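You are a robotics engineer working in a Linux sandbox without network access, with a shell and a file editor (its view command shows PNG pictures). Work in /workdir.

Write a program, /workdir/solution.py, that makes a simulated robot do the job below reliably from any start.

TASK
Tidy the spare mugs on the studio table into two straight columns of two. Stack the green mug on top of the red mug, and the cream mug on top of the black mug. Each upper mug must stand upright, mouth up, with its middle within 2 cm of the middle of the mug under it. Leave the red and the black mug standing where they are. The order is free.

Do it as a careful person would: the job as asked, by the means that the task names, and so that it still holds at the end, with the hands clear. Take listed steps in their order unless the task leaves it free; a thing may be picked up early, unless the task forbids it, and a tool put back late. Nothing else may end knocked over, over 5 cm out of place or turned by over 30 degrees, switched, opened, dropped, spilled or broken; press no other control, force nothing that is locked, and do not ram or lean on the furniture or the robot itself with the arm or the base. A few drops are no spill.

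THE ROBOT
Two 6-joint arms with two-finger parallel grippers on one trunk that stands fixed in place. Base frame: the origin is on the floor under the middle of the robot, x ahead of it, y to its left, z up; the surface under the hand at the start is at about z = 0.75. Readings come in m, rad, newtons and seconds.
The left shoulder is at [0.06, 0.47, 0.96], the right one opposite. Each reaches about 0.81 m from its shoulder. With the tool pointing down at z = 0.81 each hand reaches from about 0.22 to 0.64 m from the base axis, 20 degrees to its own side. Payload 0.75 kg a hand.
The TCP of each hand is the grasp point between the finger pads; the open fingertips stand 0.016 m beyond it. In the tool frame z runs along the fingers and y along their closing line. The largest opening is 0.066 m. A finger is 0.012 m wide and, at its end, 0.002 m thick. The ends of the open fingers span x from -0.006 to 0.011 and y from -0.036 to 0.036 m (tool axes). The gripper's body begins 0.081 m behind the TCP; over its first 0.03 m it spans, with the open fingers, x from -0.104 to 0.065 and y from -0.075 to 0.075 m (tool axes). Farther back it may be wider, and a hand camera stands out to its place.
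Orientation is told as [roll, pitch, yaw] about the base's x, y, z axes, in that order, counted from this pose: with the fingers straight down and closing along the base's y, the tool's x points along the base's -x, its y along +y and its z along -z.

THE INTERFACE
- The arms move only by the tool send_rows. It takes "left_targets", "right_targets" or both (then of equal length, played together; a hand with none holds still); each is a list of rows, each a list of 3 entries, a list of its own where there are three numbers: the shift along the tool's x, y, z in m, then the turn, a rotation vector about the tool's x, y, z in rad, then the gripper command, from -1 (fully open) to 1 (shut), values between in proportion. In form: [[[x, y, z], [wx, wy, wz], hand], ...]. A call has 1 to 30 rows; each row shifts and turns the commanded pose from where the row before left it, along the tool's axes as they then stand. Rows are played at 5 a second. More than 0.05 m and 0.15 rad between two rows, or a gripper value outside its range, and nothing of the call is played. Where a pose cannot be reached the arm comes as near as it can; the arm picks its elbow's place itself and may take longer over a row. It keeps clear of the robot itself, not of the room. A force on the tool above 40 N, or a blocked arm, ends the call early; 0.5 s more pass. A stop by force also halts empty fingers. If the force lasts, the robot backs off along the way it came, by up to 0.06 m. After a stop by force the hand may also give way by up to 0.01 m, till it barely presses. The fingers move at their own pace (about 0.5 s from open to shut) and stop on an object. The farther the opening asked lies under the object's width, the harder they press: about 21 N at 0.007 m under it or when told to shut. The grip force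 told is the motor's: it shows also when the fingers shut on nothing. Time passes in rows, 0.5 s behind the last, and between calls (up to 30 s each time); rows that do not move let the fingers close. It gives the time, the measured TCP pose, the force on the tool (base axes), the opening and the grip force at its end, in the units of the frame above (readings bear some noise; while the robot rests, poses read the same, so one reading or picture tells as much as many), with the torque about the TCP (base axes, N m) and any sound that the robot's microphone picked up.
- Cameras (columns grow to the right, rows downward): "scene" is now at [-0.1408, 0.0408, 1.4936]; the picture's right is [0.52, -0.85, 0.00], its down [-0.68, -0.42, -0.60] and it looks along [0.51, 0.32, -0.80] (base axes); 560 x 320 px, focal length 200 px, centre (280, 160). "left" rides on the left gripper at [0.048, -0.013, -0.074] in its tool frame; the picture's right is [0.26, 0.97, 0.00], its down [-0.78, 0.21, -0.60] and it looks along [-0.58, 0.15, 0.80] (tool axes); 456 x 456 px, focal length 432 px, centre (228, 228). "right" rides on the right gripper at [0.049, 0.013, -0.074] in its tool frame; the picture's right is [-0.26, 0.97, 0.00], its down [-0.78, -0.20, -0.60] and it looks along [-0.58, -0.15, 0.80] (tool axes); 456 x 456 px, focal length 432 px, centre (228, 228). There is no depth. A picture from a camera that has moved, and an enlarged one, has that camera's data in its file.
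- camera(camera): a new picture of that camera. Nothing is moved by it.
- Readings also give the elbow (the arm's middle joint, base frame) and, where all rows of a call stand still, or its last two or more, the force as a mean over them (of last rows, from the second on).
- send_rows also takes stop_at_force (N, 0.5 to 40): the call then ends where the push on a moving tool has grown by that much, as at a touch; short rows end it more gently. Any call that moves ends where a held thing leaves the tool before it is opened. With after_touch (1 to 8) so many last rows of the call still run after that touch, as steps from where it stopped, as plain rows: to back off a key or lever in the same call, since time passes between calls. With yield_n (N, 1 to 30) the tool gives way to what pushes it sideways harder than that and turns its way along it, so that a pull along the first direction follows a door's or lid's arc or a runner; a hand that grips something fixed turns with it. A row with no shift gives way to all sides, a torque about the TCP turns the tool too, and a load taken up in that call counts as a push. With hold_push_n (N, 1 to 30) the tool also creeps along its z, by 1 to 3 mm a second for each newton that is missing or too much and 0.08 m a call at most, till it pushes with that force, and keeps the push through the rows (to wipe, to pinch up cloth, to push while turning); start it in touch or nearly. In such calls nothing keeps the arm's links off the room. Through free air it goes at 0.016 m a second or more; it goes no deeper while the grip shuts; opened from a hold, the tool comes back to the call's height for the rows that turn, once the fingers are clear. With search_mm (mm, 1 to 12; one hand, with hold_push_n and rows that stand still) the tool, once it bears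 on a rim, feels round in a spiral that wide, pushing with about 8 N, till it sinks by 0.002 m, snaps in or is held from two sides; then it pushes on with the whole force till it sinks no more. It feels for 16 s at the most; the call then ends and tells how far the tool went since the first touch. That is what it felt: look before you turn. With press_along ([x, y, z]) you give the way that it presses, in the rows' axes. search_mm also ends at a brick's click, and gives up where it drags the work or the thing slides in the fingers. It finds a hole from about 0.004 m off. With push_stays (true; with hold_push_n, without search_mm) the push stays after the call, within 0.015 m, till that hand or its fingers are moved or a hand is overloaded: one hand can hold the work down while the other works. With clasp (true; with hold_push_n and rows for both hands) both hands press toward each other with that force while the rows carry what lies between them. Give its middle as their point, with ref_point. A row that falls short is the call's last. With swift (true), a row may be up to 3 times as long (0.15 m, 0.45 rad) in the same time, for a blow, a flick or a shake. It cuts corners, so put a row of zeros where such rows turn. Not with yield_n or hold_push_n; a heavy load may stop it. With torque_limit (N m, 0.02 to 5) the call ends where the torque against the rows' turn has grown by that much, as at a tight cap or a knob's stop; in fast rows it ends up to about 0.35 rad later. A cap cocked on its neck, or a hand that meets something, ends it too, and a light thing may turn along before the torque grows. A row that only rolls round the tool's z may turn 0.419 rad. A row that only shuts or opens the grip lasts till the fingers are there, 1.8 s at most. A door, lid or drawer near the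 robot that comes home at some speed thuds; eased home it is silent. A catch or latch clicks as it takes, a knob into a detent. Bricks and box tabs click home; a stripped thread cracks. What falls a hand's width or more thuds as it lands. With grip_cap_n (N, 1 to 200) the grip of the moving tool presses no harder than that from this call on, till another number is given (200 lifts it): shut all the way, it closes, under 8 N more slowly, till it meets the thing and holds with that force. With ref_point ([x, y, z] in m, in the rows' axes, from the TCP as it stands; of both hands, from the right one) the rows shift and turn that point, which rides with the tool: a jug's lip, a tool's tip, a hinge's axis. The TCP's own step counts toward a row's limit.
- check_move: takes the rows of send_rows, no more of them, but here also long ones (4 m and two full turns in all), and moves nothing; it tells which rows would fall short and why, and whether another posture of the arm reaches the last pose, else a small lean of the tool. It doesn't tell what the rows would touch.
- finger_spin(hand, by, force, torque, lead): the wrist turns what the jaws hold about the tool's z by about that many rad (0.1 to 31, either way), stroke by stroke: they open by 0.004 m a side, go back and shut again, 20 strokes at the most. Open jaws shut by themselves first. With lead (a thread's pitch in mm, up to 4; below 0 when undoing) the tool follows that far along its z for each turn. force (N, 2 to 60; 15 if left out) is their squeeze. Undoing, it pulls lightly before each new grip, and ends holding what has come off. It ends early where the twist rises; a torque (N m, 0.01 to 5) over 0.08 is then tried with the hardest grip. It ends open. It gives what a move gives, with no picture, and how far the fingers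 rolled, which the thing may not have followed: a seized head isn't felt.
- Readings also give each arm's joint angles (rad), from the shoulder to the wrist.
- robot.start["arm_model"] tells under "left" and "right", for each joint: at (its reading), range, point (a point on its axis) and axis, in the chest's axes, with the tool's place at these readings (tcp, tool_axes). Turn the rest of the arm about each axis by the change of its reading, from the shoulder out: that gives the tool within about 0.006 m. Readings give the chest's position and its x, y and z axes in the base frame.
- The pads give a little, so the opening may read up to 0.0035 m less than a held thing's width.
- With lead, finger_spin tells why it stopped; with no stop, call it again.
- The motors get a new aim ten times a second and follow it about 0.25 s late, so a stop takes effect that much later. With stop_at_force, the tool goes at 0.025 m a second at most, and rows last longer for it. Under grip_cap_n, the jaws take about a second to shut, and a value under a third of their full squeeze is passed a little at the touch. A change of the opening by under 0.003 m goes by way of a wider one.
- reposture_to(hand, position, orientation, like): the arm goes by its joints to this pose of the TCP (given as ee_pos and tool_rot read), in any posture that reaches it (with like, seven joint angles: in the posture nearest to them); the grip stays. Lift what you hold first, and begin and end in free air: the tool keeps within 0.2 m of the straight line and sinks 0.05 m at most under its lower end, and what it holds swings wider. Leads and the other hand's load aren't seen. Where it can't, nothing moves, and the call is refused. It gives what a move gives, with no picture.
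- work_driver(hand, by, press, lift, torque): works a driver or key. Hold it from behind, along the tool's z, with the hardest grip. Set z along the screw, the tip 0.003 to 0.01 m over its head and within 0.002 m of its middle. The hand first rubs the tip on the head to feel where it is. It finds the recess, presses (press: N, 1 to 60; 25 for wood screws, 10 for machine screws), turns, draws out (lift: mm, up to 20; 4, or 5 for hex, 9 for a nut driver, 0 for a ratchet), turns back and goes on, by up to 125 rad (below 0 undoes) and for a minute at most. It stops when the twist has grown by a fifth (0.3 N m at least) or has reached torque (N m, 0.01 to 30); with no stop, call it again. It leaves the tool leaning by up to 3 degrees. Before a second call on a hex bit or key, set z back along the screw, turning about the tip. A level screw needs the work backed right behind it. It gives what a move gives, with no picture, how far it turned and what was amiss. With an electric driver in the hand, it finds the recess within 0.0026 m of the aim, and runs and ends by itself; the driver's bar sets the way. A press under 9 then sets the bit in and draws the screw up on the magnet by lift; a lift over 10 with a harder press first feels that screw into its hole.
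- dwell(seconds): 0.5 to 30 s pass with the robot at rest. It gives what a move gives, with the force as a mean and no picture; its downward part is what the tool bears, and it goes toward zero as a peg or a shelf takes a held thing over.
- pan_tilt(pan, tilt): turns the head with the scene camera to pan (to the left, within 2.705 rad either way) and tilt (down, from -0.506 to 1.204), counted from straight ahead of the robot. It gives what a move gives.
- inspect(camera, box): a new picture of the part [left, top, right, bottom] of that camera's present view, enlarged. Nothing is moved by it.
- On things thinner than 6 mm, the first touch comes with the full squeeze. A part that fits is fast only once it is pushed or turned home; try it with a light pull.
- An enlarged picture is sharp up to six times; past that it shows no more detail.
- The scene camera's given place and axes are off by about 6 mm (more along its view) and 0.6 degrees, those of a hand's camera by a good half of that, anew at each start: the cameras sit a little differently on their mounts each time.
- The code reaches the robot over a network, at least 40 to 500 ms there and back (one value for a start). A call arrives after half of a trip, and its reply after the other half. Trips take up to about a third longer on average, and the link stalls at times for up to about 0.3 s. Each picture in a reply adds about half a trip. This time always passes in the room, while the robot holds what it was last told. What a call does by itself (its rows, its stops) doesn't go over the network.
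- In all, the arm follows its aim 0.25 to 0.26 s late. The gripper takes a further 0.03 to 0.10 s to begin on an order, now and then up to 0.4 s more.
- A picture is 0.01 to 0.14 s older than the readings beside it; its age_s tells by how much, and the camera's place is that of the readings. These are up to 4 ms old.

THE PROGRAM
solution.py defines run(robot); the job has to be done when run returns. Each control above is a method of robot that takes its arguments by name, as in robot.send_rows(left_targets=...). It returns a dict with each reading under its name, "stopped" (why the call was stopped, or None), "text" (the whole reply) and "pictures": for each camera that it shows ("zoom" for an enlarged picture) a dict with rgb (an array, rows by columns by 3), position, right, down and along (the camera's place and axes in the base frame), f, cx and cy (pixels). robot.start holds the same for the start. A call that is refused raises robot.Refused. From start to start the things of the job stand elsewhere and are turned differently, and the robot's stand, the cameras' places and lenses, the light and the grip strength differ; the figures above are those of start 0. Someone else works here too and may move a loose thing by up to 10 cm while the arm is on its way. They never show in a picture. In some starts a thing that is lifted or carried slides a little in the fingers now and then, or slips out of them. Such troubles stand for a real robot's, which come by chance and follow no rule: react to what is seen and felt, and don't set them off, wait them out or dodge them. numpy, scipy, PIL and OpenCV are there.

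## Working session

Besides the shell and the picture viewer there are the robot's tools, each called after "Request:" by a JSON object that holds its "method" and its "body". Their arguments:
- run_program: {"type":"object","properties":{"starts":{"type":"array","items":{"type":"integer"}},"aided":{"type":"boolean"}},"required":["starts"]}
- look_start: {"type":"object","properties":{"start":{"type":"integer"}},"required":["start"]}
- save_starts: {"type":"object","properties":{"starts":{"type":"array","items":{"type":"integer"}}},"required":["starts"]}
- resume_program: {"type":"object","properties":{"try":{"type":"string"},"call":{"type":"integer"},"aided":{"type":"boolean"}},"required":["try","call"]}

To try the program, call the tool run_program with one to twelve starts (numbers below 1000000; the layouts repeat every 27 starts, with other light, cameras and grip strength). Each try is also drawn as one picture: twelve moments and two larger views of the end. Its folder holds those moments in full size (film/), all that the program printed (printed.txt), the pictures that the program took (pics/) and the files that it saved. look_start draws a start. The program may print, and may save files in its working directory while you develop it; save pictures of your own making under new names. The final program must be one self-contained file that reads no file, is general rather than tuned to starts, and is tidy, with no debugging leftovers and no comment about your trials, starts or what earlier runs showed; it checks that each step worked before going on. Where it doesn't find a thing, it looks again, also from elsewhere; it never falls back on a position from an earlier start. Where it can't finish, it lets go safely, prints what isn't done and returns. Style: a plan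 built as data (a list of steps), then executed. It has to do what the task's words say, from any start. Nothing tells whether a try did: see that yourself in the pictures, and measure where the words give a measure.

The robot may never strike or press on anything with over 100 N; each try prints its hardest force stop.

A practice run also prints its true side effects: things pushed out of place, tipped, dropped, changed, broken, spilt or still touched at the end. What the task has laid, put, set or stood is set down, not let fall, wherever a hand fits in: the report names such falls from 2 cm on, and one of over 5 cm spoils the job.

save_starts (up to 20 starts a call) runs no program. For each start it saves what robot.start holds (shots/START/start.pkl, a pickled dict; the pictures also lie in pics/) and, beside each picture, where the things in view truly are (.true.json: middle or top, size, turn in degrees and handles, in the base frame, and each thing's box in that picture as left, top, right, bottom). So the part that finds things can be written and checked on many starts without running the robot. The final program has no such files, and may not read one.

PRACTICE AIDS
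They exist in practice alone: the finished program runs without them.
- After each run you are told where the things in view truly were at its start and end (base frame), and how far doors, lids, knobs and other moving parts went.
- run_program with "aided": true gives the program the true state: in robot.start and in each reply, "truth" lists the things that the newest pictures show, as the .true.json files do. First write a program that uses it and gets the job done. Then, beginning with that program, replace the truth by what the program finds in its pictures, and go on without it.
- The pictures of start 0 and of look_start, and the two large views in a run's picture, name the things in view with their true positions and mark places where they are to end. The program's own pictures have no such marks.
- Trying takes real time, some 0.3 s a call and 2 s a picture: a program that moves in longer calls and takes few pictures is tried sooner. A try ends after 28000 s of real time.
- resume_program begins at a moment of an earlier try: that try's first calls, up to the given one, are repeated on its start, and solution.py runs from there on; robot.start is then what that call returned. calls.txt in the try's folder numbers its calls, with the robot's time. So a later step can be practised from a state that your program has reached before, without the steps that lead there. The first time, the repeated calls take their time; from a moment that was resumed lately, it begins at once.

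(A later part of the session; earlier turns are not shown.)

View /tmp/ends038.png

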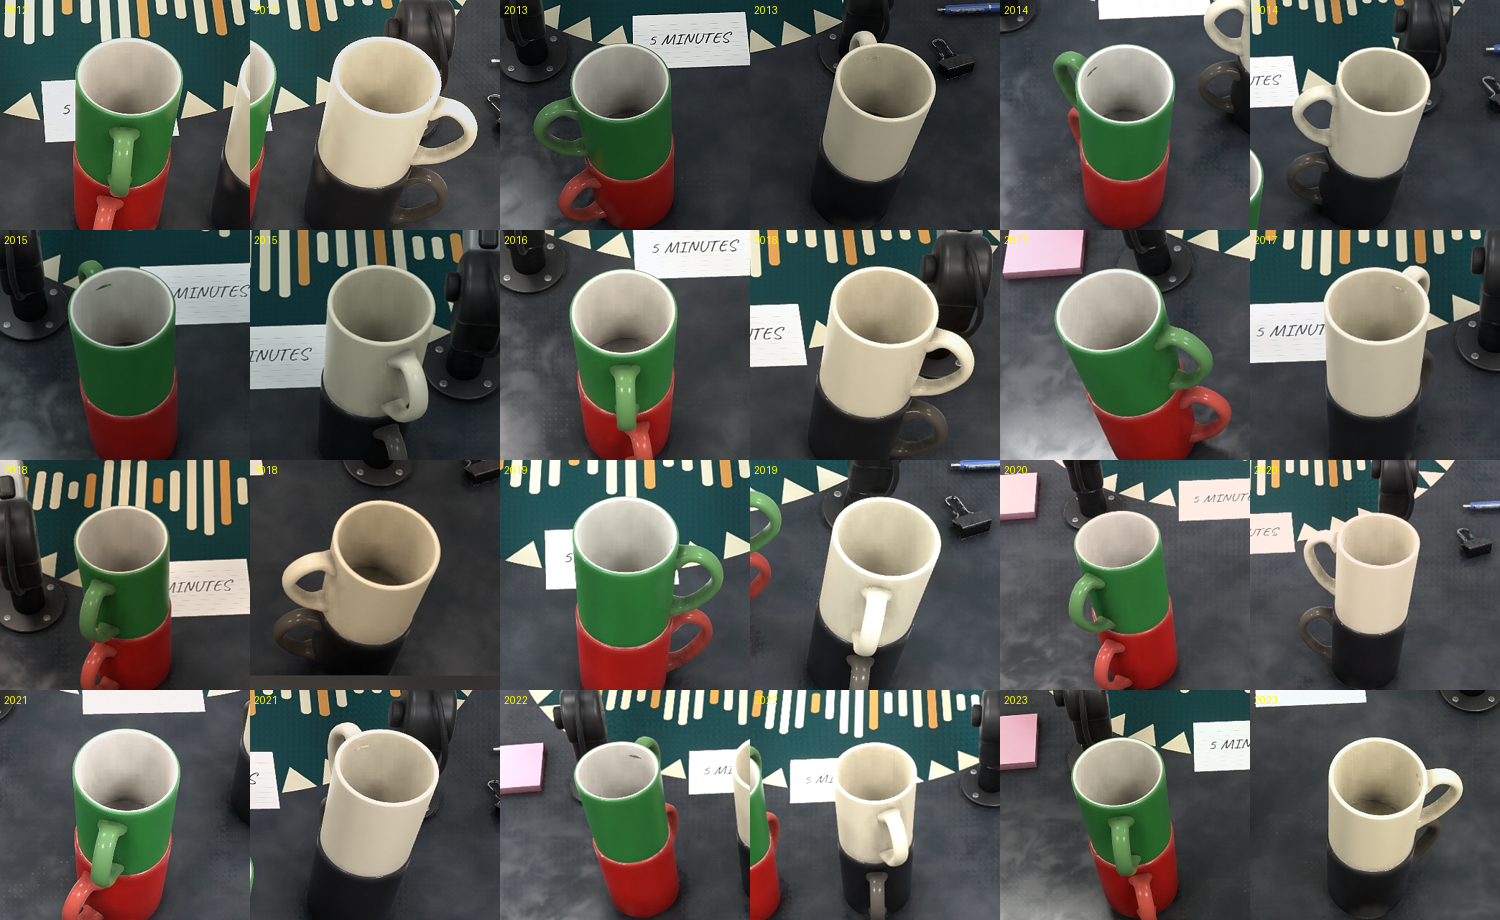

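View /workdir/runs/038_start2016/film.png

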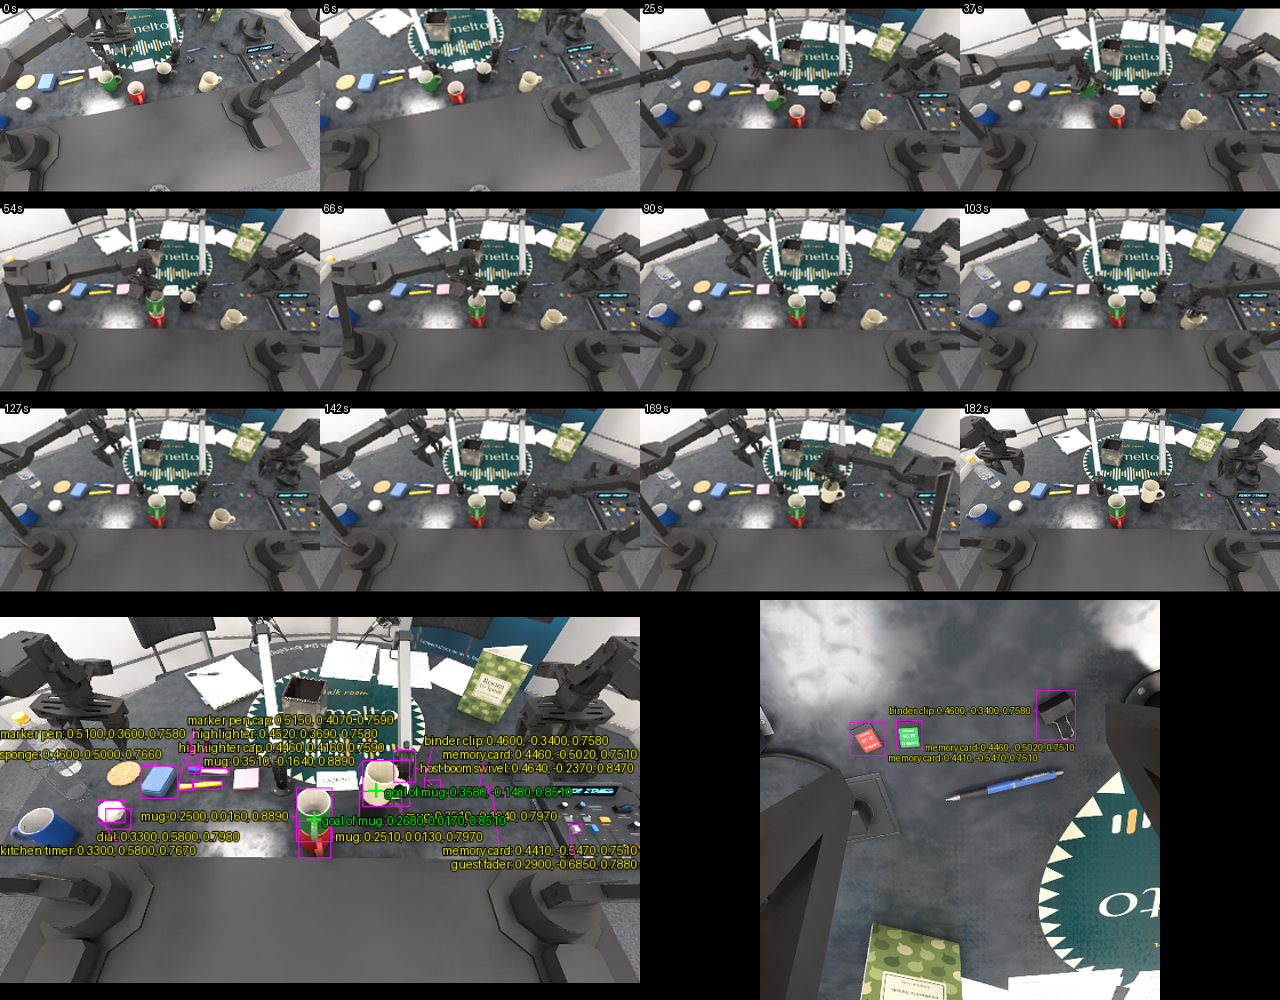

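```bash
cd /workdir && python3 - <<'EOF'
from PIL import Image, ImageDraw
o=Image.new('RGB',(4*390,2*260)); d=ImageDraw.Draw(o)
for i,n in enumerate(['113','158','171','172','176','177','186','188']):
    im=Image.open(f'runs/038_start2012/pics/{n}_zoom.png').convert('RGB'); im.thumbnail((390,260))
    o.paste(im,((i%4)*390,(i//4)*260)); d.text(((i%4)*390+4,(i//4)*260+4),n,fill='yellow')
o.save('/tmp/s2012.png')
EOF
awk '$2>95 && $2<125' runs/038_start2016/calls.txt; ls runs/038_start2016/pics | grep png | tr '\n' ' '
```

```text
60 96.8 s send_rows
61 97.0 s camera
62 100.7 s send_rows
63 100.9 s camera
64 102.9 s send_rows
65 104.0 s send_rows
66 106.7 s send_rows
67 107.8 s send_rows
68 110.1 s send_rows
69 115.6 s send_rows
70 117.7 s send_rows
71 117.9 s inspect
72 118.5 s inspect
73 119.1 s inspect
74 120.0 s inspect
75 120.8 s inspect
76 121.2 s inspect
000_left.png 000_right.png 000_scene.png 001_scene.png 006_scene.png 007_zoom.png 008_zoom.png 009_zoom.png 010_zoom.png 011_zoom.png 012_zoom.png 013_zoom.png 014_zoom.png 020_left.png 022_left.png 025_left.png 033_zoom.png 034_right.png 035_zoom.png 036_zoom.png 037_zoom.png 042_zoom.png 043_zoom.png 047_zoom.png 048_zoom.png 054_zoom.png 055_zoom.png 065_zoom.png 066_zoom.png 067_zoom.png 072_right.png 075_right.png 077_right.png 088_zoom.png 089_zoom.png 090_zoom.png 091_zoom.png 092_zoom.png 093_zoom.png 098_right.png 101_right.png 103_right.png 110_zoom.png 111_left.png 112_zoom.png 113_zoom.png 115_zoom.png 119_zoom.png 120_zoom.png 124_zoom.png 125_zoom.png 130_zoom.png 131_zoom.png 139_zoom.png 140_zoom.png 
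```

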